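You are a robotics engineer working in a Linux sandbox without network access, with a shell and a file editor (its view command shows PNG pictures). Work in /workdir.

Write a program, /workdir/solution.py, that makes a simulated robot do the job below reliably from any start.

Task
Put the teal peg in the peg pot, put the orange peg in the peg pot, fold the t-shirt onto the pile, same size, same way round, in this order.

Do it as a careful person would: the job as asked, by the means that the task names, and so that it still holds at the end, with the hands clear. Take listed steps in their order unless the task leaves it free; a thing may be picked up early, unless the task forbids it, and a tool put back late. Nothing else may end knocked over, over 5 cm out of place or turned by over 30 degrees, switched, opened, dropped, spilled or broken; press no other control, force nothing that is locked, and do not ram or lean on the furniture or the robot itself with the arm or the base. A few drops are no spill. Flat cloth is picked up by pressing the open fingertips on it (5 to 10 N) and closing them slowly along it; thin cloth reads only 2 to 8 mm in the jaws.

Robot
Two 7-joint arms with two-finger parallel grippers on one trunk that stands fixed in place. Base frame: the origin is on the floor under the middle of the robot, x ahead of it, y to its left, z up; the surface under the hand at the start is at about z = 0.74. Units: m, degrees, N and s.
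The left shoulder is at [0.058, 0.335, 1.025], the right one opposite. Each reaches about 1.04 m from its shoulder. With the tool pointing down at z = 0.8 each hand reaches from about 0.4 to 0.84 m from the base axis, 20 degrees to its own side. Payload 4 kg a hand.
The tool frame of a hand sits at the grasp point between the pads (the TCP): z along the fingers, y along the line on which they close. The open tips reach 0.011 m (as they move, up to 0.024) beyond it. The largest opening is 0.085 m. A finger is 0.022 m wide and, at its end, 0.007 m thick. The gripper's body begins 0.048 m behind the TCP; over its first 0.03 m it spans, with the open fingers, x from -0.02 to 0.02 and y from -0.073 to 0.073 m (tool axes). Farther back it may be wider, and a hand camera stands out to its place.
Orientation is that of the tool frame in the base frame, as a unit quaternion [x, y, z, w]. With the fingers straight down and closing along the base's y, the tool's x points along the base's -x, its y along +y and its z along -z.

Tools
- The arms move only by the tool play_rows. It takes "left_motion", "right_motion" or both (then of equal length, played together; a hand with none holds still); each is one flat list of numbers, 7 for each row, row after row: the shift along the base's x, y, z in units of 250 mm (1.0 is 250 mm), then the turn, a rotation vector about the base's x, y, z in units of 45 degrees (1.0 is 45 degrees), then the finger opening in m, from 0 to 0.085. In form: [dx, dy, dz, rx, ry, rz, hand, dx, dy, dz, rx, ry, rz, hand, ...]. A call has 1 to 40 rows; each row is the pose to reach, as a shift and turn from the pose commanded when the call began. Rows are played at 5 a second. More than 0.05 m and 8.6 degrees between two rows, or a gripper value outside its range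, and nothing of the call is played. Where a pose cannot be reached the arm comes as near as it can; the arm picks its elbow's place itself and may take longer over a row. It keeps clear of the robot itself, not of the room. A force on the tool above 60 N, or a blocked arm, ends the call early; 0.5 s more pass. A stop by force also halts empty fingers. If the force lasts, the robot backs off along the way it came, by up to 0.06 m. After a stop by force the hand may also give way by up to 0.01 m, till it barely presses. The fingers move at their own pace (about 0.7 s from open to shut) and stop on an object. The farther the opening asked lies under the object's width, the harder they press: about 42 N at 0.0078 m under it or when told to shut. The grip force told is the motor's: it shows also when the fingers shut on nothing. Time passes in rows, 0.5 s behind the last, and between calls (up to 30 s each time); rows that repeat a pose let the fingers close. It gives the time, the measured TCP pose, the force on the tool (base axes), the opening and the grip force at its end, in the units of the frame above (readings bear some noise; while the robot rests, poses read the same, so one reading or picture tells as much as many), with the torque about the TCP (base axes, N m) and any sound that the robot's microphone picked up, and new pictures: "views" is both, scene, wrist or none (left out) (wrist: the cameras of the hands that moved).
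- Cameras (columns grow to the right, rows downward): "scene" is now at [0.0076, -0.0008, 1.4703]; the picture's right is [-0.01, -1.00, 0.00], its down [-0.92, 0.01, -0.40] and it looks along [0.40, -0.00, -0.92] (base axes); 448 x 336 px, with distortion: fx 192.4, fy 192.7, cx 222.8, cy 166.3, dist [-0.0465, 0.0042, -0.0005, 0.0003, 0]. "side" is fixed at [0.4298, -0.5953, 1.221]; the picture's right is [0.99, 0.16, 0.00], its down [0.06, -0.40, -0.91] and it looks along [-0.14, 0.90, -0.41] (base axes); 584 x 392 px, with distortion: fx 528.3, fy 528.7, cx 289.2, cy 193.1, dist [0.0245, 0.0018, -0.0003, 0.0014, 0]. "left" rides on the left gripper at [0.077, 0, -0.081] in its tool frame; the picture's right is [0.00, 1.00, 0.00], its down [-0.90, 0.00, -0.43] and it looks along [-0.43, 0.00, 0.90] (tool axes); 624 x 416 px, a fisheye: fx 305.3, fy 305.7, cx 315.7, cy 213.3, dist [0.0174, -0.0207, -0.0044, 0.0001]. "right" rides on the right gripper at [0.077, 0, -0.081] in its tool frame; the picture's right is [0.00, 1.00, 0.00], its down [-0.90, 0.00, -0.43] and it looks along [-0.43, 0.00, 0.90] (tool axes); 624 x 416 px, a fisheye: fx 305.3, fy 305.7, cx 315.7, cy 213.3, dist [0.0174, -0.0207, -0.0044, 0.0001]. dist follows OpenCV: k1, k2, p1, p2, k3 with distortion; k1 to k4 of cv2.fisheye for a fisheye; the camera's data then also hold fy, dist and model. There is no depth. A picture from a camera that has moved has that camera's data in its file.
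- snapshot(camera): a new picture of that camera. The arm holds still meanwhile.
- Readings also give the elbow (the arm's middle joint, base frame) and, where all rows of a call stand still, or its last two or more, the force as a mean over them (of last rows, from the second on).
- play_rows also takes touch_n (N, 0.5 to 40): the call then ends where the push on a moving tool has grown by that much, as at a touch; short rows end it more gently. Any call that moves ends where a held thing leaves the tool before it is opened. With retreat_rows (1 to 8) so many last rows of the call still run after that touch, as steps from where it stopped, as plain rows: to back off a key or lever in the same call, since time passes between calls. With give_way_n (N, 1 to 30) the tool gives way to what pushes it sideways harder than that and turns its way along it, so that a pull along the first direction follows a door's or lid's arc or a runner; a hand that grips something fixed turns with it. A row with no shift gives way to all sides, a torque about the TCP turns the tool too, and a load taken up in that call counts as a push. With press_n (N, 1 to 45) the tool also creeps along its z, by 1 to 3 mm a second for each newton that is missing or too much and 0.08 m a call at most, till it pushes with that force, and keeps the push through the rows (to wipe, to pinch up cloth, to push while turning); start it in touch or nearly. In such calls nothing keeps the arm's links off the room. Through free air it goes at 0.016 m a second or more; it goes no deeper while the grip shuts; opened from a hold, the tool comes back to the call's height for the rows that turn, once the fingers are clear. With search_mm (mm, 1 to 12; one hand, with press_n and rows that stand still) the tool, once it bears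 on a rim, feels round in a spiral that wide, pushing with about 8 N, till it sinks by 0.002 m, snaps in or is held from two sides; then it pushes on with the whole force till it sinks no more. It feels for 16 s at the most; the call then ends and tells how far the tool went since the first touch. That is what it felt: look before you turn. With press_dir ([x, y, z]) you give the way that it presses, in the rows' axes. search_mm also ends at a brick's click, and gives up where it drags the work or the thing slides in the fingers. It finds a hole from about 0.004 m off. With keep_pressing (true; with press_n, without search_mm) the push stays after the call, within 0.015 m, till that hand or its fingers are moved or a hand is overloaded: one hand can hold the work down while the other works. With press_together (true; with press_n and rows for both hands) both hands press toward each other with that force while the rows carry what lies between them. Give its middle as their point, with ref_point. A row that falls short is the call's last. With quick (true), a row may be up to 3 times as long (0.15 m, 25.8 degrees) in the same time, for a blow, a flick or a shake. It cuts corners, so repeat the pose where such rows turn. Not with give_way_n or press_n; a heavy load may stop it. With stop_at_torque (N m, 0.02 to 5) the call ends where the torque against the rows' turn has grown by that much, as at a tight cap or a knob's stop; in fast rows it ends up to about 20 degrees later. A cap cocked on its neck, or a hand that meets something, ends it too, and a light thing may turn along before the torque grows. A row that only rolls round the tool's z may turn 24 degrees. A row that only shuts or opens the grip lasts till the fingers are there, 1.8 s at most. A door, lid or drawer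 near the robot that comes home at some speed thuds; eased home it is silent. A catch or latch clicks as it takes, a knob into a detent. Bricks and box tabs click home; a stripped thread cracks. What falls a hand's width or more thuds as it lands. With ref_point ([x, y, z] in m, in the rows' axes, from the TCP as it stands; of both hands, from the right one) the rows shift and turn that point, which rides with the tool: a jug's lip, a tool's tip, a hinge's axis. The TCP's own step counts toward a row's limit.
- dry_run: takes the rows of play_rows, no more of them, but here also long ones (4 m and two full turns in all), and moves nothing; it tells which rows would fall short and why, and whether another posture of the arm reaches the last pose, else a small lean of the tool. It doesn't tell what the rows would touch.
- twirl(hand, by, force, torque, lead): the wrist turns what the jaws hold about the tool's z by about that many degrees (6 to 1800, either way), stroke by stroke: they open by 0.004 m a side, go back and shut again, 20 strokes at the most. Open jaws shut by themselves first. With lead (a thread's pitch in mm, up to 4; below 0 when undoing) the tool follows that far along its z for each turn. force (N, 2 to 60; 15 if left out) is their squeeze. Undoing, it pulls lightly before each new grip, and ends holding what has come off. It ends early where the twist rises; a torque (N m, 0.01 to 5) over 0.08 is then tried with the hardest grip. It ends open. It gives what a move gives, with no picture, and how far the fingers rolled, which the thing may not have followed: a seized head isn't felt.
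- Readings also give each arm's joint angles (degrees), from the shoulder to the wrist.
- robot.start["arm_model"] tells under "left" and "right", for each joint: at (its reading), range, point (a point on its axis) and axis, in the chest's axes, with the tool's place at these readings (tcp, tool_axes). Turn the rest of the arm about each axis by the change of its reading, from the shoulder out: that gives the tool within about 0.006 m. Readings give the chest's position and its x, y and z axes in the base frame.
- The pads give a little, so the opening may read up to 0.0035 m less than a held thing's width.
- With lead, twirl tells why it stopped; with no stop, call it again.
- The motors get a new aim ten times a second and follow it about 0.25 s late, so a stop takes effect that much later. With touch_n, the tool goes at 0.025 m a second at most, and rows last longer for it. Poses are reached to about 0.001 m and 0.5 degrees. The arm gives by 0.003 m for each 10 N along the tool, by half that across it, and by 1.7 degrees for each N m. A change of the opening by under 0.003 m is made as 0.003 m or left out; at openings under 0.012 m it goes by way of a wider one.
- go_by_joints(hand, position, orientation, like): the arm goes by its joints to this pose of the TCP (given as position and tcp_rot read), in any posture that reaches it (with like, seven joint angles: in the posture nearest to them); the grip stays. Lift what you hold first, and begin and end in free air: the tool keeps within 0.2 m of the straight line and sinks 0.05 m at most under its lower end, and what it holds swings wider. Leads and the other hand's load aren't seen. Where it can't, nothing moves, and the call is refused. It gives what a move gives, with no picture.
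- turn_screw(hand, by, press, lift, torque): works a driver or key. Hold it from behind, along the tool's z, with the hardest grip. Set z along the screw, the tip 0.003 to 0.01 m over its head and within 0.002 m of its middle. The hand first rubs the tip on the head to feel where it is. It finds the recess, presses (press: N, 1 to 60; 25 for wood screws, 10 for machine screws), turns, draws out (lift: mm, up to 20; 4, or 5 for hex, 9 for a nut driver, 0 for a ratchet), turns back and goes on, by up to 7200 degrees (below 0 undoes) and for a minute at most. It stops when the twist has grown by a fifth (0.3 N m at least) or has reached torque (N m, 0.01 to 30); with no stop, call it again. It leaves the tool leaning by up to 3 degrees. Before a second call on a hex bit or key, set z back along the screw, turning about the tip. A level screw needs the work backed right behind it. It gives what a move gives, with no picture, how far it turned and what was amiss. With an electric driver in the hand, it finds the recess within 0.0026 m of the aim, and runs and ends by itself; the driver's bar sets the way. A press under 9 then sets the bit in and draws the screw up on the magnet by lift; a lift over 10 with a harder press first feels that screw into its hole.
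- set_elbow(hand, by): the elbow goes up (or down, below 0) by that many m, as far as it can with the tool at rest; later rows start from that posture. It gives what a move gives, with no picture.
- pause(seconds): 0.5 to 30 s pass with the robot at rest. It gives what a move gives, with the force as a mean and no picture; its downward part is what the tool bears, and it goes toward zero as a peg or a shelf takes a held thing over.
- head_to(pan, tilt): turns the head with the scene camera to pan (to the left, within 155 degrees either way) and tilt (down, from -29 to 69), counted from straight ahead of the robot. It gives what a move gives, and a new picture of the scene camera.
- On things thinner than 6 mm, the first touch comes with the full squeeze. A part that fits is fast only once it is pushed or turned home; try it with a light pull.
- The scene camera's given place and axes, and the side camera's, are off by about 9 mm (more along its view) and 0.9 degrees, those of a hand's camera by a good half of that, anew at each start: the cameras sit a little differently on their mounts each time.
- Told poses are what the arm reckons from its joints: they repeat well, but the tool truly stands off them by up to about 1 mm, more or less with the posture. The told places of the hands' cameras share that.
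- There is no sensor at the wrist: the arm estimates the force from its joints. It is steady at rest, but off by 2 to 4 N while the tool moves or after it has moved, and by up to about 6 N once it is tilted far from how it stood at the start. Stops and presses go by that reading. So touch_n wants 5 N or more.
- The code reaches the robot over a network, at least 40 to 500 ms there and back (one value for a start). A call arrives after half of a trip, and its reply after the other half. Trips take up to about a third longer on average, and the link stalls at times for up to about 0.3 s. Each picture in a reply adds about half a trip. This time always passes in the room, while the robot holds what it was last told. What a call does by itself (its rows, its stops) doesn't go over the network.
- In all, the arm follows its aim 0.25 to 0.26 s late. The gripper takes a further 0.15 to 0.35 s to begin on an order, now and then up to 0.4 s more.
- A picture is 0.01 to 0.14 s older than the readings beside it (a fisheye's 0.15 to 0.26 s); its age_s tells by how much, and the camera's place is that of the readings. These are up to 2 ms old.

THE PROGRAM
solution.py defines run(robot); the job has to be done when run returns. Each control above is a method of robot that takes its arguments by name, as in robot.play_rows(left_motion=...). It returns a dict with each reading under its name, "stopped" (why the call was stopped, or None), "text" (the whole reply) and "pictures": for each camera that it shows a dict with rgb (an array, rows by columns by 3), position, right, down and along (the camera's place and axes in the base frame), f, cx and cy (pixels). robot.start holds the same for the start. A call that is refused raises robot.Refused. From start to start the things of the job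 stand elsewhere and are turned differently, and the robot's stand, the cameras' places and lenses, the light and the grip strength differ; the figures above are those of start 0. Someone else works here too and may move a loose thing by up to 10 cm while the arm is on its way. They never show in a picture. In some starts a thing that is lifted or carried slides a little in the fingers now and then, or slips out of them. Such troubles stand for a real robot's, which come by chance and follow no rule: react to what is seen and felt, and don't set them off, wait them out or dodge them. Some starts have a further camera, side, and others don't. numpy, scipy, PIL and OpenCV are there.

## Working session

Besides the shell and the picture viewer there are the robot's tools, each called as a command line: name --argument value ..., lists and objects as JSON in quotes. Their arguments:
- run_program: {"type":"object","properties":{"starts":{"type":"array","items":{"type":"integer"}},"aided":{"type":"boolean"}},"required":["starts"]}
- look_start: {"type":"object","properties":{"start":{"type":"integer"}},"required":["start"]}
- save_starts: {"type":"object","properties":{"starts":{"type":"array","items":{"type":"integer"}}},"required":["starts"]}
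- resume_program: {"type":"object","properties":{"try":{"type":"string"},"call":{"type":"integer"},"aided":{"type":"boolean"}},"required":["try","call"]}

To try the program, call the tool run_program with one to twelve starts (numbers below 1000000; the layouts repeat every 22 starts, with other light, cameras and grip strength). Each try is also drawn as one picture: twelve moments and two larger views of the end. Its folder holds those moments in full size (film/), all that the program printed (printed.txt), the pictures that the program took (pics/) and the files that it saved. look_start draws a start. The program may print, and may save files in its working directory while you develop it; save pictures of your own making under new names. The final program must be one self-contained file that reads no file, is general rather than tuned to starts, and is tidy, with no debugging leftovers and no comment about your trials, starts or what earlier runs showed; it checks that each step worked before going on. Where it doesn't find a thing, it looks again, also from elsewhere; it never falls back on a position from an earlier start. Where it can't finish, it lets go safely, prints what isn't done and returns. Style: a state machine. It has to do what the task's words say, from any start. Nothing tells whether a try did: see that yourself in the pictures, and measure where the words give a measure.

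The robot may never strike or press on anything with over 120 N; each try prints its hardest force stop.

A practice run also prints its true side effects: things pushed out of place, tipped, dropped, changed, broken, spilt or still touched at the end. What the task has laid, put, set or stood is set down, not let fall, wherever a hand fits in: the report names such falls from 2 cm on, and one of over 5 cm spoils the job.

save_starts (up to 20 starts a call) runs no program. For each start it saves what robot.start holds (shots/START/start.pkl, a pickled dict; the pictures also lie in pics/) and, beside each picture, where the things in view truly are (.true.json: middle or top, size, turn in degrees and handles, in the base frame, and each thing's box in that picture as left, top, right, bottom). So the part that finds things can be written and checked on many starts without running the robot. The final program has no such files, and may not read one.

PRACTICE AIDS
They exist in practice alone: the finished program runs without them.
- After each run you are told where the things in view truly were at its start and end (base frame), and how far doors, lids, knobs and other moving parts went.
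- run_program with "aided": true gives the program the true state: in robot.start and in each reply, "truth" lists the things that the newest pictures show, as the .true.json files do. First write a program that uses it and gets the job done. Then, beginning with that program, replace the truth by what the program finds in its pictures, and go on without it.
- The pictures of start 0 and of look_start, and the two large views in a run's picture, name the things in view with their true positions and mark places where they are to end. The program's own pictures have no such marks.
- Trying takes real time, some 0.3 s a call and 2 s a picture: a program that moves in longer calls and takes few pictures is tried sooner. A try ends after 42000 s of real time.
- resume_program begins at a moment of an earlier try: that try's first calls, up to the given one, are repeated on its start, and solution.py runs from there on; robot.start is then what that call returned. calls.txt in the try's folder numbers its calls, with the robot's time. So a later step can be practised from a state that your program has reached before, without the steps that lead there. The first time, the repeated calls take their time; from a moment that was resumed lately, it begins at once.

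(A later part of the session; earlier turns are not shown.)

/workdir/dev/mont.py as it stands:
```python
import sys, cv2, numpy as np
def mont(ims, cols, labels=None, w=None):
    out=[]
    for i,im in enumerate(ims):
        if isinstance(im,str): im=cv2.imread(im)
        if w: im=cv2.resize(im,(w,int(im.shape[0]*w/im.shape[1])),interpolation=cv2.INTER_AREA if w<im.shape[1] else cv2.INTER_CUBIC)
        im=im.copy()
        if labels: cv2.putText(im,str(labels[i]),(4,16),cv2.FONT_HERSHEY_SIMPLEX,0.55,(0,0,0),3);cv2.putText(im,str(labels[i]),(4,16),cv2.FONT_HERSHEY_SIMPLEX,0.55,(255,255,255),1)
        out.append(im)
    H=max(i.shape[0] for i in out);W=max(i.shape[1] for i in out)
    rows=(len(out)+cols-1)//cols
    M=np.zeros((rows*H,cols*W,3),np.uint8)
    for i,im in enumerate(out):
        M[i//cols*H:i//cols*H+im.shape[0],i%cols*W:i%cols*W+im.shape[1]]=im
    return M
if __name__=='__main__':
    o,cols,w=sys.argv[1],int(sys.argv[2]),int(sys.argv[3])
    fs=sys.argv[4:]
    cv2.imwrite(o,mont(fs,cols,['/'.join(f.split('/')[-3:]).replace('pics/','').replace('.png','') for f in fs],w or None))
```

```bash
cd /workdir; cat src/20_vision.py src/30_things.py
```

```text
# ---------------------------------------------------------------- pictures

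TABLE = 0.74
WOOD_TINT = np.array([0.14, -0.26])

# Colours by log(red / green) and log(blue / green), both counted from the table's wood.
COLOURS = {
    "wood": lambda r, b: (abs(r) < 0.075) & (abs(b) < 0.09),
    "yellow": lambda r, b: (b < -0.24) & (r > -0.2) & (r < 0.06 - 0.2 * b),
    "orange": lambda r, b: (b < -0.14) & (r > 0.08 - 0.25 * b) & (r < 0.32 - 0.6 * b),
    "red": lambda r, b: (r > 0.3) & (b > 0.1),
    "teal": lambda r, b: (r < -0.5) & (b > 0.12) & (b < 0.2 - 0.25 * r),
    "blue": lambda r, b: (r < -0.3) & (b > 0.42) & (r > -0.9),
    "slate": lambda r, b: (abs(r + 0.27) < 0.08) & (abs(b - 0.36) < 0.07),
}


@dataclass(frozen=True, eq=False)
class Frame:
    """Level axes: `ahead` points along the angle and `left` a quarter turn further."""
    origin: np.ndarray
    angle: float

    @property
    def ahead(self):
        return unit(self.angle)

    @property
    def left(self):
        return unit(self.angle + 90)

    def point(self, ahead, left):
        return self.origin + np.multiply.outer(ahead, self.ahead) + np.multiply.outer(left, self.left)

    def local(self, points):
        return (np.asarray(points) - self.origin) @ np.array([self.ahead, self.left]).T


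@dataclass(frozen=True, eq=False)
class Box:
    """A level rectangle, whose length lies along its frame."""
    frame: Frame
    length: float
    width: float

    @property
    def centre(self):
        return self.frame.origin

    def distance(self, points):
        """How far points lie outside it; below zero for those inside."""
        beyond = abs(self.frame.local(points)) - [self.length / 2, self.width / 2]
        return np.linalg.norm(np.maximum(beyond, 0), axis=-1) + np.minimum(beyond.max(axis=-1), 0)


class Outline:
    """The closed border of a patch in the base frame, as evenly spaced points."""
    SPACING = 0.001

    def __init__(self, points, hidden):
        ring = np.vstack([points, points[:1]])
        way = np.concatenate([[0], np.cumsum(np.linalg.norm(np.diff(ring, axis=0), axis=1))])
        steps = np.linspace(0, way[-1], max(8, int(way[-1] / self.SPACING)), endpoint=False)
        self.points = np.stack([np.interp(steps, way, ring[:, k]) for k in (0, 1)], -1)
        self.hidden = np.interp(steps, way[:-1], hidden) > 0.5
        self.polygon = self.points.astype(np.float32)
        moments = cv2.moments(self.polygon * 1000)
        self.area = moments["m00"] / 1e6
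        self.centre = np.array([moments["m10"], moments["m01"]]) / max(moments["m00"], 1e-9) / 1000

    def holds(self, point):
        return cv2.pointPolygonTest(self.polygon, (float(point[0]), float(point[1])), False) > 0

    def box(self, angle):
        """The box around it that lies along angle."""
        frame = Frame(self.centre, angle)
        local = frame.local(self.points)
        low, high = local.min(axis=0), local.max(axis=0)
        return Box(Frame(frame.point(*(low + high) / 2), angle), *(high - low))

    def tightest_box(self):
        angle = cv2.minAreaRect(self.polygon)[2]
        return max(self.box(angle), self.box(angle + 90), key=lambda box: box.length)

    def long_axis(self):
        moments = cv2.moments(cv2.convexHull(self.polygon * 1000))
        return math.degrees(math.atan2(2 * moments["mu11"], moments["mu20"] - moments["mu02"])) / 2


class Photo:
    """A picture and its camera.

    offset corrects the camera's place, in the picture's axes. From the row that
    shows the point `fingertips` downward, a hand's picture counts as hidden.
    """

    def __init__(self, picture, offset=np.zeros(3), fingertips=None):
        self.data = picture
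        self.axes = np.array([picture["right"], picture["down"], picture["along"]], float)
        self.position = np.array(picture["position"]) + offset @ self.axes
        self.rgb = cv2.GaussianBlur(picture["rgb"].astype(np.float32), (0, 0), 0.7)
        logs = np.log(self.rgb + 4)
        tint = logs[..., [0, 2]] - logs[..., [1]]
        wood = WOOD_TINT
        for spread in (0.14, 0.08, 0.05):
            near = (np.linalg.norm(tint - wood, axis=-1) < spread) & (self.rgb[..., 1] > 70)
            if near.sum() > 500:
                wood = np.median(tint[near], axis=0)
        self.tint = np.moveaxis(tint - wood, -1, 0)
        self.lit = self.rgb.max(axis=-1) > 40
        rows, columns = np.indices(self.lit.shape)
        self.clear = np.ones_like(self.lit)
        if fingertips is not None:
            self.clear = ((np.hypot(columns - picture["cx"], rows - picture["cy"]) < 1.03 * picture["f"])
                          & (rows < self.project(fingertips)[1] - 5))

    def project(self, points):
        """The pixels at which points of the base frame show."""
        x, y, z = np.moveaxis((np.asarray(points, float) - self.position) @ self.axes.T, -1, 0)
        k = self.data["dist"]
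        if self.data["model"] == "fisheye":
            radius = np.hypot(x, y) + 1e-12
            angle = np.minimum(np.arctan2(radius, z), 1.5)
            scale = angle * np.polyval([*k[::-1], 1], angle ** 2) / radius
            u, v = x * scale, y * scale
        else:
            x, y = x / np.maximum(z, 1e-3), y / np.maximum(z, 1e-3)
            square = np.minimum(x * x + y * y, 4.0)
            scale = np.polyval([k[4], k[1], k[0], 1], square)
            u = x * scale + 2 * k[2] * x * y + k[3] * (square + 2 * x * x)
            v = y * scale + 2 * k[3] * x * y + k[2] * (square + 2 * y * y)
        return np.stack([self.data["f"] * u + self.data["cx"], self.data["fy"] * v + self.data["cy"]], -1)

    def ground(self, pixels, height):
        """Where the lines of sight through pixels meet the level plane at that height."""
        data = self.data
        lens = np.array([[data["f"], 0, data["cx"]], [0, data["fy"], data["cy"]], [0, 0, 1]], float)
        undistort = cv2.fisheye.undistortPoints if data["model"] == "fisheye" else cv2.undistortPoints
        flat = undistort(np.asarray(pixels, float).reshape(-1, 1, 2), lens, np.array(data["dist"], float))[:, 0]
        rays = np.column_stack([np.clip(flat, -10, 10), np.ones(len(flat))]) @ self.axes
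        return self.position[:2] + rays[:, :2] * ((height - self.position[2]) / np.minimum(rays[:, 2:], -0.2))

    def mask(self, *colours):
        return self.lit & np.any([COLOURS[colour](*self.tint) for colour in colours], axis=0)

    def outlines(self, colour, height, join=3, trim=1):
        """The patches of a colour, laid on the level plane at that height; the largest first."""
        mask = cv2.morphologyEx((self.mask(colour) & self.clear).astype(np.uint8), cv2.MORPH_CLOSE, disc(join))
        mask = cv2.morphologyEx(mask, cv2.MORPH_OPEN, disc(trim))
        return trace(mask, self.clear, lambda pixels: self.ground(pixels, height))

    def sample(self, layer, points):
        pixels = self.project(points).astype(np.float32)
        return cv2.remap(layer.astype(np.float32), pixels[..., 0], pixels[..., 1], cv2.INTER_LINEAR) > 0.5


def trace(mask, clear, to_ground):
    """The outlines of a mask's patches; where they border on what isn't clear, they are hidden."""
    blind = cv2.dilate((~clear).astype(np.uint8), disc(5), borderType=cv2.BORDER_CONSTANT, borderValue=1)
    fine = cv2.resize(mask.astype(np.uint8) * 255, None, fx=3, fy=3, interpolation=cv2.INTER_LINEAR) > 100
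    found = []
    for border in cv2.findContours(fine.astype(np.uint8), cv2.RETR_EXTERNAL, cv2.CHAIN_APPROX_NONE)[0]:
        if len(border) >= 16:
            columns, rows = border[:, 0].T
            cells = ndimage.gaussian_filter1d((border[:, 0] - 1) / 3, 2, axis=0, mode="wrap")
            found.append(Outline(to_ground(cells), blind[rows // 3, columns // 3]))
    return sorted(found, key=lambda outline: -outline.area)


def disc(size):
    return cv2.getStructuringElement(cv2.MORPH_ELLIPSE, (size, size))


def mount_offset(picture, pose, opening):
    """How far a hand's camera sits from its told place, judged by the fingertips that it shows.

    Also gives how clearly the faintest edge of the fingertips stands out from what lies behind.
    """
    photo = Photo(picture)
    tip, front = tip_reach(opening), FINGER_WIDTH / 2
    edges = []
    for side in (1, -1):
        inner, outer = side * opening / 2, side * (opening / 2 + FINGER_THICKNESS)
        corners = np.array([[front, outer, tip - 0.008], [front, outer, tip], [front, inner, tip],
                            [-front, inner, tip], [-front, inner, tip - 0.015]])[::side]
        edges += [np.linspace(a, b, 8)[1:-1] for a, b in zip(corners, corners[1:])]
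    points = pose.pos + pose.rot.apply(np.concatenate(edges)).reshape(len(edges), -1, 3)
    along = np.diff(photo.project(points[:, [0, -1]]), axis=1)
    outward = along[..., ::-1] * [-1, 1] / np.linalg.norm(along, axis=-1, keepdims=True)
    light = np.log(photo.rgb[..., 0] + 30)

    def contrast(offsets, gap):
        pixels = photo.project(points - (offsets @ photo.axes)[..., None, None, :])
        outside, inside = (ndimage.map_coordinates(light, np.moveaxis((pixels + s * outward)[..., ::-1], -1, 0),
                                                   order=1, mode="nearest") for s in (gap, -gap))
        return np.clip(outside - inside, -0.4, 0.6).mean(axis=-1)

    best = np.zeros(3)
    for span, count, gap in ((0.016, 33, 3.0), (0.002, 11, 2.0), (0.0006, 7, 1.2)):
        steps = np.linspace(-span, span, count)
        offsets = best + np.stack(np.meshgrid(steps, steps, steps), -1).reshape(-1, 3)
        best = offsets[contrast(offsets, gap).mean(axis=-1).argmax()]
    return best, contrast(best, 3.0).min()


# ---------------------------------------------------------------- the things on the table

PEGS = ("teal", "orange")
CLOTH = TABLE + 0.004
NEAREST_WORK = 0.31
PEG_LENGTH, PEG_WIDTH, PEG_MIDDLE = 0.076, 0.022, TABLE + 0.013
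POT_FLOOR, POT_RIM = TABLE + 0.010, TABLE + 0.046
MAT_TOP = TABLE + 0.006
PILE_SIDE, PILE_TOP = TABLE + 0.042, TABLE + 0.051
PILE_ROUNDING, PILE_BOARD = 0.011, 0.015


def find_table(photo):
    """The table's top; its frame looks from the front edge to the back."""
    patches = photo.outlines("wood", TABLE, join=3, trim=7)
    if not patches or patches[0].area < 0.25:
        return None
    hull = cv2.convexHull(patches[0].polygon)[:, 0].astype(float)
    ring = cv2.approxPolyDP(hull.astype(np.float32), 0.012, True)[:, 0].astype(float)
    sides = [(a, b) for a, b in zip(ring, np.roll(ring, -1, axis=0))
             if unit(heading(b - a) + 90) @ a > 0]
    if not sides:
        return None
    a, b = max(sides, key=lambda side: np.linalg.norm(side[1] - side[0]))
    return patches[0].box(heading(b - a) + 90)


def patches_in(photo, colour, height, region, but=None, **shaping):
    """The patches of a colour whose middles lie in one box and well clear of another."""
    return [outline for outline in photo.outlines(colour, height, **shaping)
            if region.distance(outline.centre) < 0 and (but is None or but.distance(outline.centre) > 0.03)]


def spot(photo, colour, height, region, least_area, but=None):
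    patches = patches_in(photo, colour, height, region, but)
    return patches[0] if patches and patches[0].area > least_area else None


def find_peg(photo, colour, table):
    for outline in patches_in(photo, colour, PEG_MIDDLE, table, join=7, trim=2):
        box = outline.box(outline.long_axis())
        if not outline.hidden.any() and abs(box.length - PEG_LENGTH) < 0.016 and 0.012 < box.width < 0.04:
            return box
    return None


def find_pot(photo, table, pile):
    outline = spot(photo, "red", POT_RIM, table, 0.006, pile)
    return outline.tightest_box() if outline and not outline.hidden.any() else None


def find_mat(photo, table):
    patches = patches_in(photo, "slate", MAT_TOP, table, join=3, trim=5)
    return patches[0].tightest_box() if patches and patches[0].area > 0.004 else None


def find_pile(photo, table):
    """The pile's top shirt; its frame looks toward the collar, which lies away from the print."""
    outline = spot(photo, "blue", PILE_SIDE, table, 0.02)
    if outline is None or outline.hidden.any():
        return None
    box = outline.tightest_box()
    prints = [patch for patch in photo.outlines("red", PILE_TOP) if box.distance(patch.centre) < -0.02]
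    if not prints:
        return None
    turn = 180 if box.frame.local(prints[0].centre)[0] > 0 else 0
    return Box(Frame(box.centre, wrap(box.frame.angle + turn)), box.length + PILE_ROUNDING, box.width + PILE_ROUNDING)


def find_shirt(photos, centre, height):
    """The outline of the yellow cloth about centre, from pictures that may each show a part of it."""
    cell, half = 0.0015, 260
    steps = np.arange(-half, half + 1) * cell
    x, y = np.meshgrid(centre[0] + steps, centre[1] + steps)
    points = np.dstack([x, y, np.full_like(x, height)])
    clear = np.array([photo.sample(photo.clear, points) for photo in photos])
    yellow = np.array([photo.sample(photo.mask("yellow"), points) for photo in photos]) & clear
    mask = (yellow.any(axis=0) & (yellow | ~clear).all(axis=0)).astype(np.uint8)
    mask = cv2.morphologyEx(cv2.morphologyEx(mask, cv2.MORPH_CLOSE, disc(5)), cv2.MORPH_OPEN, disc(3))
    found = trace(mask, clear.any(axis=0), lambda cells: centre + (cells - half) * cell)
    return found[0] if found and found[0].area > 0.01 else None


def farthest_corners(outline, across):
    """The two corners that lie farthest apart, best along `across`; their frames look into the cloth."""
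    hull = cv2.convexHull(outline.polygon, returnPoints=False)[:, 0]
    points = outline.points[hull]
    inward = ndimage.uniform_filter1d(outline.points, 81, axis=0, mode="wrap")[hull] - points
    sharpness = np.linalg.norm(inward, axis=1)
    spans = points[:, None] - points
    score = np.linalg.norm(spans, axis=-1) + 0.15 * spans @ across + 0.7 * (sharpness[:, None] + sharpness)
    pair = np.unravel_index(score.argmax(), score.shape)
    return {hand: Frame(points[index], heading(inward[index])) for hand, index in zip(HANDS, pair)}


class Spread:
    """Cloth that lies spread out, measured in a frame that looks along it from its near end."""

    def __init__(self, outline, frame):
        self.outline = outline
        self.frame = Frame(frame.point(frame.local(outline.points)[:, 0].min(), 0), frame.angle)
        self.local = self.frame.local(outline.points)
        self.length = self.local[:, 0].max()

    def extreme(self, way, ahead=(-1, 1), left=(-1, 1)):
        """The point (ahead, left) that lies farthest along `way` within those bounds."""
        inside = ((self.local >= [ahead[0], left[0]]) & (self.local <= [ahead[1], left[1]])).all(axis=1)
        return self.local[np.where(inside, self.local @ way, self.local @ way - 10).argmax()]

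    def side(self, sign, ahead):
        """How far out the left (+1) or right (-1) edge lies at that distance from the near end."""
        return sign * self.extreme([0, sign], ahead=(ahead - 0.003, ahead + 0.003))[1]

    def end(self, sign, left):
        """Where the far (+1) or near (-1) end lies at that distance from the middle line."""
        return self.extreme([sign, 0], left=(left - 0.003, left + 0.003))[0]

    def centred(self, first, last):
        """Measured anew from the line midway between its sides, taken over that share of its length."""
        spread = self
        for _ in range(2):
            ahead = np.linspace(first, last, 15) * spread.length
            middle = [(spread.side(1, a) - spread.side(-1, a)) / 2 for a in ahead]
            slope, offset = stats.siegelslopes(middle, ahead)
            frame = Frame(spread.frame.point(0, offset), spread.frame.angle + math.degrees(math.atan(slope)))
            spread = Spread(self.outline, frame)
        return spread

    def width(self, first, last):
        ahead = np.linspace(first, last, 15) * self.length
        return np.median([self.side(1, a) + self.side(-1, a) for a in ahead])
```

```bash
cd /workdir; cat src/40_scene.py; cat dev/looks.py dev/lib.py dev/e3.py
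```

```text
# ---------------------------------------------------------------- looking about

CAMERA = np.array([0.077, 0.0, -0.081])
CLEAR_SIGHT = np.array([-math.sin(math.radians(10)), 0.0, math.cos(math.radians(10))])


class Scene:
    """Looks for the things with the head and the hands, and keeps where they were last seen."""

    def __init__(self, robot, arms):
        self.robot, self.arms = robot, arms
        self.offset = both(lambda hand: np.zeros(3))
        self.clarity = both(lambda hand: 0.15)
        self.table = self.pot = self.mat = self.pile = None
        self.roughly = {}

    def photo(self, hand):
        """The hand's newest picture; its fingertips serve to correct the camera's place."""
        picture, pose = self.arms.reading["pictures"][hand], self.arms.measured(hand)
        opening = min(self.arms.width(hand), OPEN)
        if opening > 0.035 and self.clarity[hand] < 0.3:
            offset, clarity = mount_offset(picture, pose, opening)
            if clarity > self.clarity[hand]:
                self.offset[hand], self.clarity[hand] = offset, clarity
        return Photo(picture, self.offset[hand], pose.pos + pose.rot.apply([FINGER_WIDTH / 2, 0, tip_reach(opening)]))

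    def viewpoint(self, hand, point, distance, yaw=None, grip=OPEN):
        """The pose whose camera has point in the middle of what the fingers leave clear."""
        yaw = self.arms.easy_yaw(hand, point) if yaw is None else yaw
        return self.arms.reaching(hand, point, yaw, grip, carried=CAMERA + distance * CLEAR_SIGHT)

    def look(self, poses):
        """Rises to these poses and gives their pictures."""
        if not self.arms.move(self.arms.rising(poses, 0.92), poses, poses, views="wrist") and not self.arms.reading["pictures"]:
            self.arms.move({hand: self.arms.pose[hand] for hand in poses}, views="wrist")
        return [self.photo(hand) for hand in poses]

    def head_photo(self, pan, tilt):
        return Photo(self.robot.head_to(pan=pan, tilt=tilt)["pictures"]["scene"])

    def overview(self):
        """With the arms at rest, notes roughly where everything is."""
        self.arms.rest(*HANDS)
        self.table = self.table or find_table(Photo(self.robot.start["pictures"]["scene"]))
        for pan in (heading(self.table.centre) if self.table else 0, 0, 40, -40):
            photo = self.head_photo(pan, 52)
            table = find_table(photo)
            if table:
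                break
        else:
            raise Stuck("no table is in sight")
        self.table = table
        pile = spot(photo, "blue", PILE_SIDE, table, 0.01)
        beside = pile and pile.tightest_box()
        found = {"pile": pile, "pot": spot(photo, "red", POT_RIM, table, 0.004, beside),
                 "mat": find_mat(photo, table), "shirt": spot(photo, "yellow", TABLE + 0.02, table, 0.01),
                 "teal": spot(photo, "teal", PEG_MIDDLE, table, 0.0001, beside),
                 "orange": spot(photo, "orange", PEG_MIDDLE, table, 0.0001, beside)}
        self.roughly.update({name: outline.centre for name, outline in found.items() if outline})

    def search(self, name, height, distance, find, hand=None, grip=OPEN):
        """Looks closely where a thing was last seen; failing that, with the head and by the other things."""
        for attempt in range(3):
            if attempt:
                self.overview()
            names = [name, "pot", "mat", "shirt"] if attempt or name not in self.roughly else [name]
            for place in [self.roughly[other] for other in dict.fromkeys(names) if other in self.roughly]:
                thing = self.close_in(hand or self.arms.nearest(place), name, at(place, height), distance, find, grip)
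                if thing:
                    return thing
        raise Stuck(f"the {name} can't be found")

    def close_in(self, hand, name, point, distance, find, grip=OPEN):
        """Finds a thing about point, if need be from higher up, and measures it from straight above."""
        self.arms.make_way_for(hand)
        farther = 0.0
        for _ in range(4):
            photo, = self.look({hand: self.viewpoint(hand, point, distance + farther, grip=grip)})
            thing = find(photo)
            if thing:
                self.roughly[name] = thing.centre
                if not farther and np.linalg.norm(thing.centre - point[:2]) < 0.3 * distance:
                    break
                point, farther = at(thing.centre, point[2]), 0.0
            elif farther:
                break
            else:
                farther = 0.14
        return thing

    def peg(self, colour, hand):
        return self.search(colour, PEG_MIDDLE, 0.24, lambda photo: find_peg(photo, colour, self.table), hand)

    def note_pot(self, photo):
        pot = find_pot(photo, self.table, self.pile)
        if pot:
            self.pot = pot
        return pot

    def look_at_pot(self):
        self.search("pot", POT_RIM, 0.26, self.note_pot)

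    def pegs_in_pot(self):
        """Where the pegs that are in the pot lie, by their colours."""
        self.look_at_pot()
        photo = self.photo(self.arms.nearest(self.pot.centre))
        found = {colour: spot(photo, colour, POT_FLOOR + 0.008, self.pot, 0.0002) for colour in PEGS}
        return {colour: outline.centre for colour, outline in found.items() if outline}

    def look_at_mat(self):
        """The mat under the pot is no obstacle, but a step that spoils a pinch."""
        place = self.roughly.get("mat", self.pot.centre)
        self.mat = self.close_in(self.arms.nearest(place), "mat", at(place, MAT_TOP), 0.36,
                                 lambda photo: find_mat(photo, self.table)) or self.pot

    def look_at_pile(self):
        self.pile = self.search("pile", PILE_TOP, 0.36, lambda photo: find_pile(photo, self.table))

    def heap(self):
        def find(photo):
            outline = find_shirt([photo], photo.ground([[photo.data["cx"], photo.data["cy"] * 0.6]], TABLE)[0], CLOTH)
            return outline if outline and not outline.hidden.any() else None
        return self.search("shirt", CLOTH, 0.36, find)

    def spread(self, frame, length):
        """The shirt that lies about `length` long in that frame; each hand looks at its own side of it."""
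        for farther in (0.0, 0.06, 0.06):
            centre = frame.point(length / 2, 0)
            photos = self.look(both(lambda hand: self.viewpoint(
                hand, at(frame.point(length / 2, SIDE[hand] * 0.135), CLOTH), 0.36 + farther,
                frame.angle + 180 + 90 * SIDE[hand])))
            outline = find_shirt(photos, centre, CLOTH)
            if outline is None:
                return None
            self.roughly["shirt"] = outline.centre
            if not outline.hidden.any():
                break
            frame = Frame(frame.origin + outline.centre - centre, frame.angle)
        return Spread(outline, frame)

    def level(self, point):
        """The height of what cloth lies on at point."""
        if self.pile.distance(point) < 0:
            return PILE_TOP
        return MAT_TOP if self.mat.distance(point) < 0 else TABLE

    def lane(self, room):
        """The frame, looking away from the robot, that best leaves room for discs (ahead, left, radius)."""
        room = np.array([(ahead, share * left, radius) for ahead, left, radius in room for share in np.linspace(-1, 1, 6)])
        ahead, left = np.meshgrid(np.arange(0.03, 0.3, 0.01) - self.table.length / 2, np.arange(-0.4, 0.4, 0.005))
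        origins = self.table.frame.point(ahead.ravel(), left.ravel())
        lanes = []
        for turn in range(-15, 16, 3):
            angle = self.table.frame.angle + turn
            points = origins[:, None] + Frame(np.zeros(2), angle).point(room[:, 0], room[:, 1])
            gap = np.minimum(self.pot.distance(points), self.pile.distance(points) - PILE_BOARD) - room[:, 2]
            reach = np.max([np.linalg.norm(points - self.arms.shoulder[hand][:2], axis=-1) for hand in HANDS], axis=0)
            cost = (400 * np.maximum(0.03 - gap, 0).max(axis=1) ** 2
                    + 2.0 * np.maximum(0.02 - self.mat.distance(points), 0).max(axis=1)
                    + 10 * np.maximum(self.table.distance(points) + 0.02, 0).max(axis=1)
                    + 10 * np.maximum(NEAREST_WORK - origins[:, 0], 0)
                    + reach.max(axis=1) + 0.006 * abs(turn))
            lanes.append((cost.min(), Frame(origins[cost.argmin()], angle)))
        return min(lanes, key=lambda lane: lane[0])[1]
# fused top-down views of every two-handed look of a batch:  looks.py BATCH [starts] [tags] [res]
import sys; sys.path.insert(0,'/workdir/dev')
from lib import *
import os
def photos(run,r):
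    off=pickle.load(open(f'{run}/offsets.pkl','rb')); out=[]
    for h in HANDS:
        if h in r['pictures']:
            p=P_(r,h); out.append(Photo(r['pictures'][h],off[h],p.pos+p.rot.apply([0.011,0,tip_reach(min(.085,r[h+'_gripper_width']))])))
    return out
def fuse(phs,c,half=0.27,res=0.002,z=0.744):
    xs=np.arange(c[0]+half,c[0]-half,-res);ys=np.arange(c[1]+half,c[1]-half,-res); X,Y=np.meshgrid(xs,ys,indexing='ij'); P3=np.dstack([X,Y,np.full_like(X,z)])
    im=np.zeros(X.shape+(3,),np.uint8); best=np.full(X.shape,9.)
    for ph in phs:
        uv=ph.project(P3).astype(np.float32); I=cv2.remap(np.ascontiguousarray(ph.data['rgb'][...,::-1]),uv[...,0],uv[...,1],cv2.INTER_CUBIC)
        d=np.hypot(X-ph.position[0],Y-ph.position[1])+3*~ph.sample(ph.clear,P3); k=d<best; im[k]=I[k]; best[k]=d[k]
    px=lambda q:np.round(np.stack([c[1]+half-np.asarray(q)[...,1],c[0]+half-np.asarray(q)[...,0]],-1)/res).astype(np.int32)
    for x in np.arange(0,1.3,.05):
        for y in np.arange(-1,1,.05): cv2.circle(im,tuple(px([x,y])),0,(255,0,0),-1)
    return im,px
if __name__=='__main__':
    b=sys.argv[1]; starts=eval(sys.argv[2]); tags=sys.argv[3].split(','); res=float(sys.argv[4]); cols=int(sys.argv[5]); mx=int(sys.argv[6]) if len(sys.argv)>6 else 1
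    half=float(os.environ.get('HALF',.27)); ims=[];lab=[]
    for n in starts:
        run=glob.glob(f'/workdir/runs/{b}_start{n}*')[0]
        for tag in tags:
            k=0
            for f in sorted(glob.glob(f'{run}/r*_{tag}*.pkl')):
                r=pickle.load(open(f,'rb'))
                if not('left' in r['pictures'] and 'right' in r['pictures'] or tag=='inspect' and 'right' in r['pictures']): continue
                phs=photos(run,r); s=truth(r,'yellow'); c=np.array(s['centre'][:2]) if s else np.mean([p.position[:2] for p in phs],0)
                im,px=fuse(phs,c,half,res,0.8 if tag=='inspect' else .744); o=find_shirt(phs,c,0.8 if tag=='inspect' else CLOTH)
                if o is not None and os.environ.get('OUT'): cv2.polylines(im,[px(o.points)],True,(255,0,0),1)
                if s:
                    for q in s['own_corners']+[s['neck']]: cv2.circle(im,tuple(px(q[:2])),2,(0,0,255),-1)
                ims.append(im);lab.append(f"{n} {os.path.basename(f)[1:-4][:14]}"); k+=1
                if k>=mx: break
            for _ in range(mx-k): ims.append(np.zeros((10,10,3),np.uint8));lab.append('')
    cv2.imwrite('/workdir/tmp/a.png',mont(ims,cols,lab))
import sys,glob,pickle,json,time
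sys.path.insert(0,'/workdir/dev')
for _f in sorted(glob.glob('/workdir/src/*.py')): exec(compile(open(_f).read(),_f,'exec'))
from vw import rd,om
from mont import mont
from base import heap_frame
np.set_printoptions(precision=3,suppress=True,linewidth=200)
class P_:
    def __init__(s,r,h): s.pos=np.array(r[h+'_position']); s.rot=Rot.from_quat(r[h+'_tcp_rot'])
def truth(r,name):
    for t in r.get('truth') or []:
        if name in t['name'] and 'centre' in t: return t
LAY = {0: (0.20, -0.06), 2: (0.29, -0.15), 6: (0.18, -0.05), 7: (0.28, -0.13), 8: (0.23, -0.09), 19: (0.23, -0.10), 13: (0.33, -0.13), 9: (0.38, -0.14)}
VAR = {  # mode, shoulder closing, opening, inset, preload
 2: ('down', 'x', 0.04, 0.015, -0.001), 6: ('down', 'x', 0.04, 0.012, 0.002), 7: ('down', 'y', 0.04, 0.015, -0.001), 8: ('down', 'x', 0.03, 0.008, -0.003),
 19: ('up', 'x', 0.04, 0.015, 0.001), 0: ('up', 'x', 0.05, 0.02, 0.001), 24: ('up', 'y', 0.04, 0.015, 0.001), 28: ('up', 'y', 0.03, 0.015, 0.001),
 29: ('up', 'x', 0.03, 0.015, 0.001), 30: ('up', 'x', 0.04, 0.006, 0.001), 13: ('up', 'y', 0.04, 0.015, 0.002), 9: ('up', 'y', 0.04, 0.015, 0.001)}
def run(robot):
    A = Arms(robot); n = start_no(); front, yc = LAY[n % 22]; mode, cl, w2, inset, pre = VAR[n]
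    Z2 = np.zeros(2)
    S = robot.start; note(S, 'start'); print({h: A.pose[h].yaw for h in HANDS})
    F, a = heap_frame(thing(S, 'yellow')); c = F(0, 0, 0)
    pot = thing(S, 'peg pot'); pc = np.array(pot['centre'])
    def both(f): return {h: f(h) for h in HANDS}
    # survey
    r = A.move(both(lambda h: A.in_air(h, [0.42, SIDE[h] * 0.25 + yc * .5, 1.06], A.pose[h].yaw, OPEN)))
    r = A.move(both(lambda h: A.pose[h].but(yaw=180 + 90 * np.sign(A.pose[h].yaw - 180))), views='wrist'); note(r, 'sv1')
    r = A.move(both(lambda h: A.pose[h].but(yaw=180)), views='wrist'); note(r, 'sv2')
    r = A.move({'left': A.in_air('left', [pc[0] - 0.08, pc[1], 1.0], 180, OPEN, (15, 0)), 'right': A.in_air('right', [c[0] - 0.03, c[1] - 0.02, 1.02], 180, OPEN, (15, 0))}, views='wrist'); note(r, 'sv3')
    r = A.move({'left': A.in_air('left', [0.35, 0.5, 1.05], 180, OPEN), 'right': A.in_air('right', [c[0] - 0.0, yc - 0.38, 1.02], 180, OPEN, (15, 0))}, views='wrist'); note(r, 'sv4')
    r = A.move({'right': A.in_air('right', [0.35, -0.55, 1.05], 180, OPEN)}); note(r, 'park')
    r = robot.head_to(pan=heading(c), tilt=55); note(r, 'head'); print(r['left_joint angles'], r['right_joint angles'])
    if n in (2, 6):
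        for dz in (0, 0.0005, 0.001, 0.002, 0.005):
            p = A.pose['left']; t = A.reading['time_s']
            r = A.play([{'left': p.moved(UP * dz * k).but(grip=OPEN - 0.02 * k)} for k in (1, 2, 3)]); r = A.reading; print('grip test', dz, r['time_s'] - t, r['left_gripper_width']); t = r['time_s']
            r = A.move({'left': p}); print('   back', r['time_s'] - t, r['left_gripper_width'])
        p = A.pose['left']
        for g in (0.04, 0.0, 0.0, 0.04, OPEN):
            t = r['time_s']; r = A.move({'left': p.but(grip=g)}); print('single', g, r['time_s'] - t, r['left_gripper_width'])
    # pegs
    for k, name in enumerate(('teal', 'orange')):
        h = 'left'; t = thing(S, name); p = np.array(t['centre'])
        mid = 180 + A.bearing(h, p); yaw = mid + wrap(t['yaw'] - mid, 180)
        g = Pose(at(p, max(p[2] - 0.005, 0.743) + 0.024), yaw, Z2, 0.045)
        r = A.move({h: g.moved(UP * 0.12)}, views='wrist'); note(r, name + ' above')
        r = A.move({h: g, 'step': 0.03}, {h: g.but(grip=0.0)}); note(r, 'peg grip')
        ya = pot['yaw'] + (0 if n % 2 else 90); mid = 180 + A.bearing(h, pc); yaw = mid + wrap(ya - mid, 180)
        q = Pose(at(pc[:2] + unit(yaw + 90) * (0.015 if n % 2 else 0.02) * (1 - 2 * k), 0.75 + 0.024 + 0.008), yaw, Z2, 0.0)
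        r = A.move({h: A.pose[h].moved(UP * 0.1)}, {h: q.moved(UP * 0.08)}, views='wrist'); note(r, name + ' over pot')
        r = A.move({h: q.moved(UP * 0.03)}); r = A.move({h: q}, touch_n=8); note(r, 'in pot')
        wd = A.width(h) + 0.009
        r = A.move({h: A.pose[h].but(grip=wd)}, {h: A.pose[h].but(grip=wd).moved(UP * 0.1)}, views='wrist'); note(r, name + ' left')
    # sleeves
    w = 0.04
    def pinch(P, w, pre, tag):
        G = {h: Pose(at(P[h][0], 0.74 + 0.002 + tip_reach(w) - pre), P[h][1], Z2, w) for h in HANDS}
        for h in HANDS:
            lean = 0
            while not A.reaches(h, G[h]) and lean < 40:
                lean += 2; d = unit(G[h].yaw); d = d * np.sign(d @ unit(A.bearing(h, G[h].pos)))
                G[h] = G[h].but(lean=d * lean); G[h] = G[h].but(pos=at(P[h][0], 0.742 - pre + 0.011 * math.sin(math.radians(lean))) - G[h].fingers * tip_reach(w))
        r = A.move(both(lambda h: G[h].moved(UP * 0.14)), views='wrist'); note(r, tag + ' above')
        r = A.move(both(lambda h: G[h].moved(UP * 0.015)), both(lambda h: G[h]), both(lambda h: G[h].but(grip=0.0))); note(r, tag + ' shut')
    r = A.move({'left': A.pose['left'].moved(UP * 0.08)})
    pinch({'left': (F(-0.008, 0.095, 0), a + 20 + 270), 'right': (F(0.038, -0.092, 0), a + 45 + 90)}, w, 0.0015, 'sleeve')
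    def hold(x, z, half, grip=0.0, yaw=None, lean=(0, 0)):
        return both(lambda h: A.in_air(h, [x, yc + SIDE[h] * half, z], (180 + 90 * SIDE[h]) if yaw is None else yaw[h], grip, lean))
    xs = max(front + 0.05, 0.33)
    half = 0.212
    if mode == 'down':
        x1 = xs + 0.11
        r = A.move(hold(x1 + 0.2, 1.1, 0.17), hold(x1 + 0.36, 1.11, half), views='scene'); note(r, 'hang')
        r = A.move(hold(x1 + 0.03, 0.79, half), hold(x1, 0.772, half)); note(r, 'laid')
    else:
        x1 = front + 0.02
        x1 = max(x1, 0.33); x2 = x1 + 0.27
        r = A.move(hold(x1 + 0.05, 1.1, 0.17), hold(x1, 1.11, half), views='scene'); note(r, 'hang')
        r = A.move(hold(x2, 0.89, half), hold(x2 - 0.01, 0.865, half), hold(x2 - 0.12, 0.772, half), step=0.04); note(r, 'laid')
    r = A.move(both(lambda h: A.pose[h].but(grip=0.04)), both(lambda h: A.pose[h].but(grip=0.04).moved(np.array([0, SIDE[h] * 0.03, 0.06]))),
               both(lambda h: A.in_air(h, [0.55, yc + SIDE[h] * 0.26, 1.0], A.pose[h].yaw, 0.04)), views='both'); note(r, 'lay1')
    s = thing(r, 'yellow'); U = np.array(s['own_corners'][2:])[:, :2]; N = np.array(s['neck'])[:2]
    lat = U[1] - U[0]; lat /= np.linalg.norm(lat); fw = np.array([lat[1], -lat[0]]); b = heading(fw)
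    yaw = both(lambda h: b + (180 + 90 * SIDE[h] + 12 * SIDE[h] if cl == 'x' else 180 + 12 * SIDE[h]))
    pinch(both(lambda h: (N + lat * SIDE[h] * 0.10 - fw * inset, yaw[h])), w2, pre, 'shoulder')
    yaw = both(lambda h: 180 + (90 * SIDE[h] if cl == 'x' else 0))
    r = A.move(both(lambda h: A.in_air(h, A.pose[h].pos + [0, 0, 0.2], yaw[h], 0)), hold(xs + 0.35, 1.21, 0.095, yaw=yaw), hold(xs + 0.46, 1.22, 0.095, yaw=yaw), views='both'); note(r, 'hang2')
    r = A.move(hold(xs + 0.24, 1.01, 0.095, yaw=yaw), hold(xs + 0.03, 0.795, 0.095, yaw=yaw), hold(xs, 0.77, 0.095, yaw=yaw)); note(r, 'laid2')
    r = A.move(both(lambda h: A.pose[h].but(grip=0.045)), both(lambda h: A.pose[h].but(grip=0.045).moved(np.array([-0.02, 0, 0.06]))),
               both(lambda h: A.in_air(h, [xs + 0.12, yc + SIDE[h] * 0.27, 1.05], A.pose[h].yaw, 0.045)), views='both'); note(r, 'lay2')
    r = robot.pause(seconds=1.0); note(r, 'pause')
    r = robot.pause(seconds=1.0); note(r, 'pause')
```

```bash
cd /workdir; cut -c1-230 runs/007_start45/log.txt | head -70; ls runs/007_start45 runs/007_start45/pics | head -80; cat runs/007_start45/printed.txt
```

```text
{'cuff_turn': (14, 35), 'turn': 'hem', 'hem_in': 0.02, 's': 0.135, 'smooth': 0.0, 'lay_drag': 0.03, 'side_allow': 0.0, 'side_arc': 0.6, 'stretch': 0.005, 'half': 'hem', 'half_allow': 0.0, 'half_arc': 0.7, 'half_lat': 0.07, 'stack_
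== survey
1 [+19] survey unwind<rest go_by_joints n0 t7.7  | l [0.35, 0.52, 1.061] F[-0.1, -1.0, 0.8] w0.0851 j[-36, 6, -3, 98, 0, 76, 0] | r [0.52, -0.156, 1.027] F[-0.8, -0.9, -0.2] w0.0851 j[-3, 31, -41, 75, 20, 80, 143]
2 [+48] survey unwind<rest go_by_joints n0 t15.7  | l [0.35, 0.52, 1.06] F[-0.7, -1.8, 0.4] w0.0851 j[-36, 6, -3, 98, 0, 76, 0] | r [0.35, -0.52, 1.06] F[0.5, -0.4, -1.9] w0.0851 j[-29, 5, 5, 98, 0, 76, 1]
3 [+54] survey rest<overview play_rows n2 t16.7  | l [0.35, 0.52, 1.06] F[-1.8, -2.0, 0.2] w0.0851 j[-36, 6, -3, 98, 0, 77, 1] | r [0.35, -0.52, 1.06] F[0.4, 1.0, -1.9] w0.0851 j[-30, 6, 5, 98, -1, 77, 2]
4 [+60] survey head_photo<overview head_to n0 t18.1  | l [0.35, 0.52, 1.059] F[-1.9, -2.1, 0.1] w0.0851 j[-36, 6, -3, 98, 0, 77, 1] | r [0.35, -0.52, 1.06] F[0.5, 1.0, -2.0] w0.0851 j[-30, 6, 5, 98, -1, 77, 2]
      TRUE own [[0.425, -0.04, 0.743], [0.466, -0.039, 0.741], [0.527, -0.088, 0.741], [0.429, 0.069, 0.747]] neck [0.519, -0.002, 0.747] open 0.21 top 0.858 corners [[0.389, -0.068, 0.742], [0.544, -0.115, 0.751], [0.559, 0.044, 
5 [+70] survey look<close_in play_rows n6 t20.1  | r [0.515, -0.454, 1.065] F[0.0, -0.4, -1.1] w0.0851 j[-19, 23, -6, 75, 2, 83, -1]
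      TRUE own [[0.425, -0.04, 0.743], [0.466, -0.039, 0.741], [0.527, -0.088, 0.741], [0.429, 0.069, 0.747]] neck [0.519, -0.002, 0.747] open 0.21 top 0.858 corners [[0.389, -0.068, 0.742], [0.544, -0.115, 0.751], [0.559, 0.044, 
    search pile {'origin': [0.5497, -0.4749], 'angle': 0.7} 0.229 0.19
6 [+78] survey rest<make_way_for play_rows n5 t22.4  | r [0.349, -0.52, 1.06] F[1.3, 0.9, -1.4] w0.0851 j[-31, 6, 2, 98, 0, 76, 2]
7 [+92] survey look<close_in play_rows n11 t25.4  | l [0.524, 0.185, 0.96] F[-0.7, -1.3, 0.4] w0.0851 j[5, 30, -19, 85, 10, 67, -8]
      TRUE own [[0.425, -0.04, 0.743], [0.466, -0.039, 0.741], [0.527, -0.088, 0.741], [0.429, 0.069, 0.747]] neck [0.519, -0.002, 0.747] open 0.21 top 0.858 corners [[0.389, -0.068, 0.742], [0.544, -0.115, 0.751], [0.559, 0.044, 
    search pot {'origin': [0.5795, 0.1677], 'angle': 112.2} 0.126 0.106
== put_teal_peg
8 [+102] put_teal_peg look<close_in play_rows n6 t27.8  | l [0.371, 0.12, 0.908] F[-0.9, -2.4, 1.5] w0.0851 j[14, 21, -25, 111, 11, 50, -11]
      TRUE own [[0.425, -0.04, 0.743], [0.466, -0.039, 0.741], [0.527, -0.088, 0.741], [0.429, 0.069, 0.747]] neck [0.519, -0.002, 0.747] open 0.21 top 0.858 corners [[0.389, -0.068, 0.742], [0.544, -0.115, 0.751], [0.559, 0.044, 
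    search teal {'origin': [0.3983, 0.0817], 'angle': 28.3} 0.08 0.023
9 [+112] put_teal_peg take_peg<put_peg play_rows n10 t30.9  | l [0.398, 0.082, 0.8] F[0.2, 0.3, 1.1] w0.0361 j[31, 35, -7, 110, 7, 34, -71]
10 [+138] put_teal_peg take_peg<put_peg play_rows n4 t32.8  | l [0.398, 0.082, 0.771] F[-1.0, -0.7, 4.1] w0.0361 j[32, 39, -6, 112, 7, 30, -71]
11 [+189] put_teal_peg take_peg<put_peg play_rows n1 t34.2  | l [0.399, 0.081, 0.772] F[-0.7, -2.1, 3.4] w0.0191 j[32, 39, -6, 112, 7, 29, -71]
12 [+212] put_teal_peg take_peg<put_peg play_rows n3 t35.7  | l [0.399, 0.082, 0.871] F[0.0, 0.1, -0.2] w0.0191 j[30, 28, -8, 107, 4, 46, -69]
13 [+219] put_teal_peg set_peg<put_peg play_rows n6 t37.7  | l [0.572, 0.187, 0.825] F[-1.4, -0.3, 0.3] w0.0191 j[10, 44, -9, 86, 8, 51, -43]
14 [+230] put_teal_peg set_peg<put_peg play_rows n6 t40.8 stopped in row 6 (left hand): the force on the tool changed by as much as was asked; the commanded pose now lies on the row's line, as far along as the tool got | l [0.572,
     ! stopped in row 6 (left hand): the force on the tool changed by as much as was asked; the commanded pose now lies on the row's line, as far along as the tool got
15 [+233] put_teal_peg let_go<set_peg play_rows n1 t42.1  | l [0.572, 0.186, 0.778] F[-0.2, -1.6, 0.4] w0.0279 j[11, 48, -8, 87, 8, 45, -44]
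16 [+237] put_teal_peg let_go<set_peg play_rows n3 t43.5  | l [0.572, 0.186, 0.879] F[-1.8, -1.4, 1.9] w0.0279 j[10, 39, -9, 83, 6, 58, -42]
17 [+247] put_teal_peg look<close_in play_rows n7 t45.5  | l [0.548, 0.177, 0.961] F[-0.5, -0.8, 0.0] w0.0851 j[6, 33, -19, 79, 11, 70, -8]
      TRUE own [[0.425, -0.04, 0.743], [0.466, -0.039, 0.741], [0.527, -0.088, 0.741], [0.428, 0.071, 0.747]] neck [0.518, -0.002, 0.747] open 0.21 top 0.858 corners [[0.389, -0.068, 0.742], [0.544, -0.115, 0.751], [0.559, 0.044, 
    search pot {'origin': [0.5747, 0.1732], 'angle': 112.0} 0.12 0.1
== put_orange_peg
18 [+259] put_orange_peg look<close_in play_rows n8 t48.4  | l [0.33, 0.27, 0.908] F[1.5, -0.7, 1.7] w0.0851 j[-5, 8, -19, 128, 4, 44, -4]
      TRUE own [[0.425, -0.04, 0.743], [0.466, -0.039, 0.741], [0.527, -0.088, 0.741], [0.428, 0.071, 0.747]] neck [0.518, -0.002, 0.747] open 0.21 top 0.858 corners [[0.389, -0.068, 0.742], [0.544, -0.115, 0.751], [0.559, 0.044, 
    search orange {'origin': [0.3727, 0.2576], 'angle': -47.4} 0.076 0.024
19 [+266] put_orange_peg take_peg<put_peg play_rows n7 t50.7  | l [0.372, 0.257, 0.801] F[-0.8, -2.1, 0.7] w0.0361 j[-2, 29, -19, 128, 22, 26, 13]
20 [+272] put_orange_peg take_peg<put_peg play_rows n4 t52.6  | l [0.372, 0.258, 0.77] F[-0.8, -1.9, -0.5] w0.0361 j[2, 34, -15, 130, 25, 19, 10]
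21 [+277] put_orange_peg take_peg<put_peg play_rows n1 t54.1  | l [0.372, 0.258, 0.771] F[-0.8, -1.8, -0.3] w0.0191 j[2, 34, -15, 130, 25, 19, 10]
22 [+282] put_orange_peg take_peg<put_peg play_rows n3 t55.4  | l [0.372, 0.257, 0.871] F[-0.5, -0.7, -0.5] w0.0191 j[-9, 20, -27, 124, 14, 40, 20]
23 [+293] put_orange_peg set_peg<put_peg play_rows n10 t58.2  | l [0.582, 0.154, 0.826] F[-0.1, -1.4, 0.2] w0.0191 j[16, 45, -4, 82, 4, 53, -43]
24 [+308] put_orange_peg set_peg<put_peg play_rows n6 t61.2 stopped in row 6 (left hand): the force on the tool changed by as much as was asked; the commanded pose now lies on the row's line, as far along as the tool got | l [0.58
     ! stopped in row 6 (left hand): the force on the tool changed by as much as was asked; the commanded pose now lies on the row's line, as far along as the tool got
25 [+314] put_orange_peg let_go<set_peg play_rows n1 t62.5  | l [0.582, 0.154, 0.78] F[-0.6, -1.0, 1.0] w0.0279 j[16, 49, -4, 83, 4, 48, -43]
26 [+318] put_orange_peg let_go<set_peg play_rows n3 t63.9  | l [0.582, 0.155, 0.881] F[-0.9, -1.8, 0.6] w0.0279 j[16, 41, -4, 78, 3, 60, -43]
27 [+329] put_orange_peg look<close_in play_rows n7 t66.2  | l [0.543, 0.183, 0.961] F[1.3, -0.8, -2.2] w0.0847 j[8, 32, -14, 81, 8, 69, -6]
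      TRUE own [[0.425, -0.04, 0.743], [0.466, -0.039, 0.741], [0.527, -0.088, 0.741], [0.428, 0.071, 0.747]] neck [0.518, -0.002, 0.747] open 0.21 top 0.858 corners [[0.389, -0.068, 0.742], [0.544, -0.115, 0.751], [0.559, 0.044, 
    search pot {'origin': [0.5741, 0.1738], 'angle': 112.3} 0.12 0.1
28 [+338] put_orange_peg look<close_in play_rows n5 t68.0  | l [0.443, 0.144, 1.019] F[0.6, -1.6, 0.2] w0.0847 j[13, 19, -18, 90, 6, 72, -6]
      TRUE own [[0.425, -0.04, 0.743], [0.466, -0.039, 0.741], [0.527, -0.088, 0.741], [0.428, 0.071, 0.747]] neck [0.518, -0.002, 0.747] open 0.21 top 0.858 corners [[0.389, -0.068, 0.742], [0.544, -0.115, 0.751], [0.559, 0.044, 
== spread_by_cuffs
29 [+348] spread_by_cuffs rest<make_way_for play_rows n10 t71.5  | l [0.35, 0.519, 1.06] F[-0.4, -1.0, 0.1] w0.0847 j[-24, 5, 11, 98, -1, 76, 2]
30 [+362] spread_by_cuffs look<close_in play_rows n14 t75.2  | r [0.444, -0.02, 1.016] F[-0.2, 0.2, -0.9] w0.0851 j[21, 30, -30, 76, 14, 78, -11]
      TRUE own [[0.425, -0.04, 0.743], [0.466, -0.039, 0.741], [0.527, -0.088, 0.741], [0.428, 0.071, 0.747]] neck [0.518, -0.002, 0.747] open 0.21 top 0.858 corners [[0.389, -0.068, 0.742], [0.544, -0.115, 0.751], [0.559, 0.044, 
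31 [+381] spread_by_cuffs pinch<spread_by_cuffs play_rows n15 t79.0  | l [0.413, 0.052, 0.793] F[-0.6, -1.0, 1.1] w0.0396 j[26, 40, -18, 104, 20, 39, -14] | r [0.531, -0.097, 0.793] F[-0.5, 0.0, 0.0] w0.0405 j[19, 46, -11, 88, 11,
32 [+436] spread_by_cuffs pinch<spread_by_cuffs play_rows n2 t80.1  | l [0.414, 0.054, 0.769] F[-0.7, 2.2, 13.6] w0.0411 j[28, 43, -16, 105, 21, 35, -16] | r [0.531, -0.096, 0.765] F[-2.1, 0.0, 4.8] w0.0405 j[20, 49, -10, 89, 11, 
33 [+1028] spread_by_cuffs pinch<spread_by_cuffs play_rows n2 t86.1  | l [0.416, 0.052, 0.772] F[1.3, 0.3, 15.5] w0.0024 j[27, 42, -16, 105, 21, 35, -15] | r [0.532, -0.095, 0.767] F[-0.5, 0.5, 7.2] w0.0064 j[20, 48, -10, 89, 11, 
    lane {'origin': [0.425, -0.0757], 'angle': -13.8}
34 [+1426] spread_by_cuffs carry<carry play_rows n17 t90.8  | l [0.475, 0.128, 1.11] F[-1.9, -5.0, -0.1] w0.0024 j[32, 20, 10, 70, -4, 90, -98] | r [0.374, -0.28, 1.11] F[0.5, 4.1, -2.1] w0.0048 j[16, 0, 8, 95, 0, 85, -112]
     ! taken
      TRUE own [[0.408, 0.026, 0.808], [0.346, -0.235, 0.842], [0.376, -0.271, 1.08], [0.454, 0.13, 1.072]] neck [0.464, -0.078, 0.985] open 0.25 top 1.105 corners [[0.368, -0.296, 1.092], [0.373, -0.296, 1.085], [0.487, 0.138, 1.
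36 [+1625] spread_by_cuffs carry<carry play_rows n14 t94.5  | l [0.621, 0.092, 0.779] F[-0.7, -3.2, 1.2] w0.0024 j[26, 55, 8, 69, -8, 56, -94] | r [0.52, -0.316, 0.778] F[1.1, 3.8, -1.3] w0.0048 j[7, 41, 8, 104, -10, 35, -96]
     ! taken
      TRUE own [[0.51, -0.001, 0.742], [0.481, -0.264, 0.742], [0.523, -0.307, 0.748], [0.617, 0.079, 0.741]] neck [0.677, -0.133, 0.772] open 0.41 top 0.79 corners [[0.515, -0.332, 0.76], [0.605, -0.317, 0.748], [0.634, 0.101, 0.
38 [+1750] spread_by_cuffs release<spread_by_cuffs play_rows n4 t97.3  | l [0.62, 0.095, 0.825] F[-0.2, -0.2, 1.0] w0.0304 j[26, 52, 8, 66, -8, 62, -94] | r [0.52, -0.317, 0.826] F[-0.6, -0.9, -2.7] w0.0297 j[8, 36, 10, 102, -8, 4
39 [+1761] spread_by_cuffs look<spread play_rows n7 t99.5  | l [0.583, 0.009, 1.017] F[-0.1, -0.7, 0.7] w0.0851 j[35, 45, 10, 44, -7, 91, -104] | r [0.527, -0.224, 1.017] F[-0.2, -1.0, -1.8] w0.0851 j[20, 24, 12, 81, -5, 75, -112]
      TRUE own [[0.51, 0.003, 0.742], [0.481, -0.262, 0.742], [0.536, -0.316, 0.745], [0.623, 0.078, 0.741]] neck [0.689, -0.131, 0.742] open 0.44 top 0.775 corners [[0.517, -0.33, 0.749], [0.609, -0.31, 0.745], [0.645, 0.09, 0.75
    spread {'origin': [0.4817, -0.0895], 'angle': -13.8} len 0.218 area 0.0629
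== turn_over
    lane {'origin': [0.3146, -0.0873], 'angle': 1.2}
40 [+1779] turn_over pinch<turn_over play_rows n18 t104.9  | l [0.607, 0.092, 0.803] F[-0.8, 1.0, 14.2] w0.0304 j[22, 52, -2, 70, 1, 57, -47] | r [0.524, 0.013, 0.793] F[-2.2, -2.9, 1.4] w0.0304 j[27, 52, -18, 76, 17, 54, -25]
41 [+1806] turn_over pinch<turn_over play_rows n2 t106.0  | l [0.609, 0.091, 0.77] F[2.8, 0.3, 8.9] w0.0304 j[22, 55, -2, 71, 1, 54, -47] | r [0.524, 0.011, 0.764] F[0.5, -0.9, 1.9] w0.0319 j[28, 55, -16, 76, 17, 52, -25]
runs/007_start45:
calls.txt
film
film.png
log.txt
offsets.pkl
pics
printed.txt
r000_start.pkl
r004_survey.pkl
r005_survey.pkl
r007_survey.pkl
r008_put_teal_peg.pkl
r017_put_teal_peg.pkl
r018_put_orange_peg.pkl
r027_put_orange_peg.pkl
r028_put_orange_peg.pkl
r030_spread_by_cuffs.pkl
r035_spread_by_cuffs.pkl
r037_spread_by_cuffs.pkl
r039_spread_by_cuffs.pkl
r044_turn_over.pkl
r046_turn_over.pkl
r048_turn_over.pkl
r053_fold_first_side.pkl
r056_fold_first_side.pkl
r063_fold_second_side.pkl
r070_fold_second_side.pkl
r077_fold_second_side.pkl
r084_fold_second_side.pkl
solution.py

runs/007_start45/pics:
000_left.json
000_left.png
000_right.json
000_right.png
000_scene.json
000_scene.png
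000_side.json
000_side.png
006_scene.json
006_scene.png
007_right.json
007_right.png
009_left.json
009_left.png
011_left.json
011_left.png
023_left.json
023_left.png
024_left.json
024_left.png
036_left.json
036_left.png
037_left.json
037_left.png
040_right.json
040_right.png
047_side.json
047_side.png
050_side.json
050_side.png
052_left.json
052_left.png
052_right.json
052_right.png
060_side.json
060_side.png
062_side.json
062_side.png
065_left.json
065_left.png
065_right.json
065_right.png
071_side.json
071_side.png
075_left.json
075_left.png
075_right.json
Stuck: the step fold_second_side keeps failing
```

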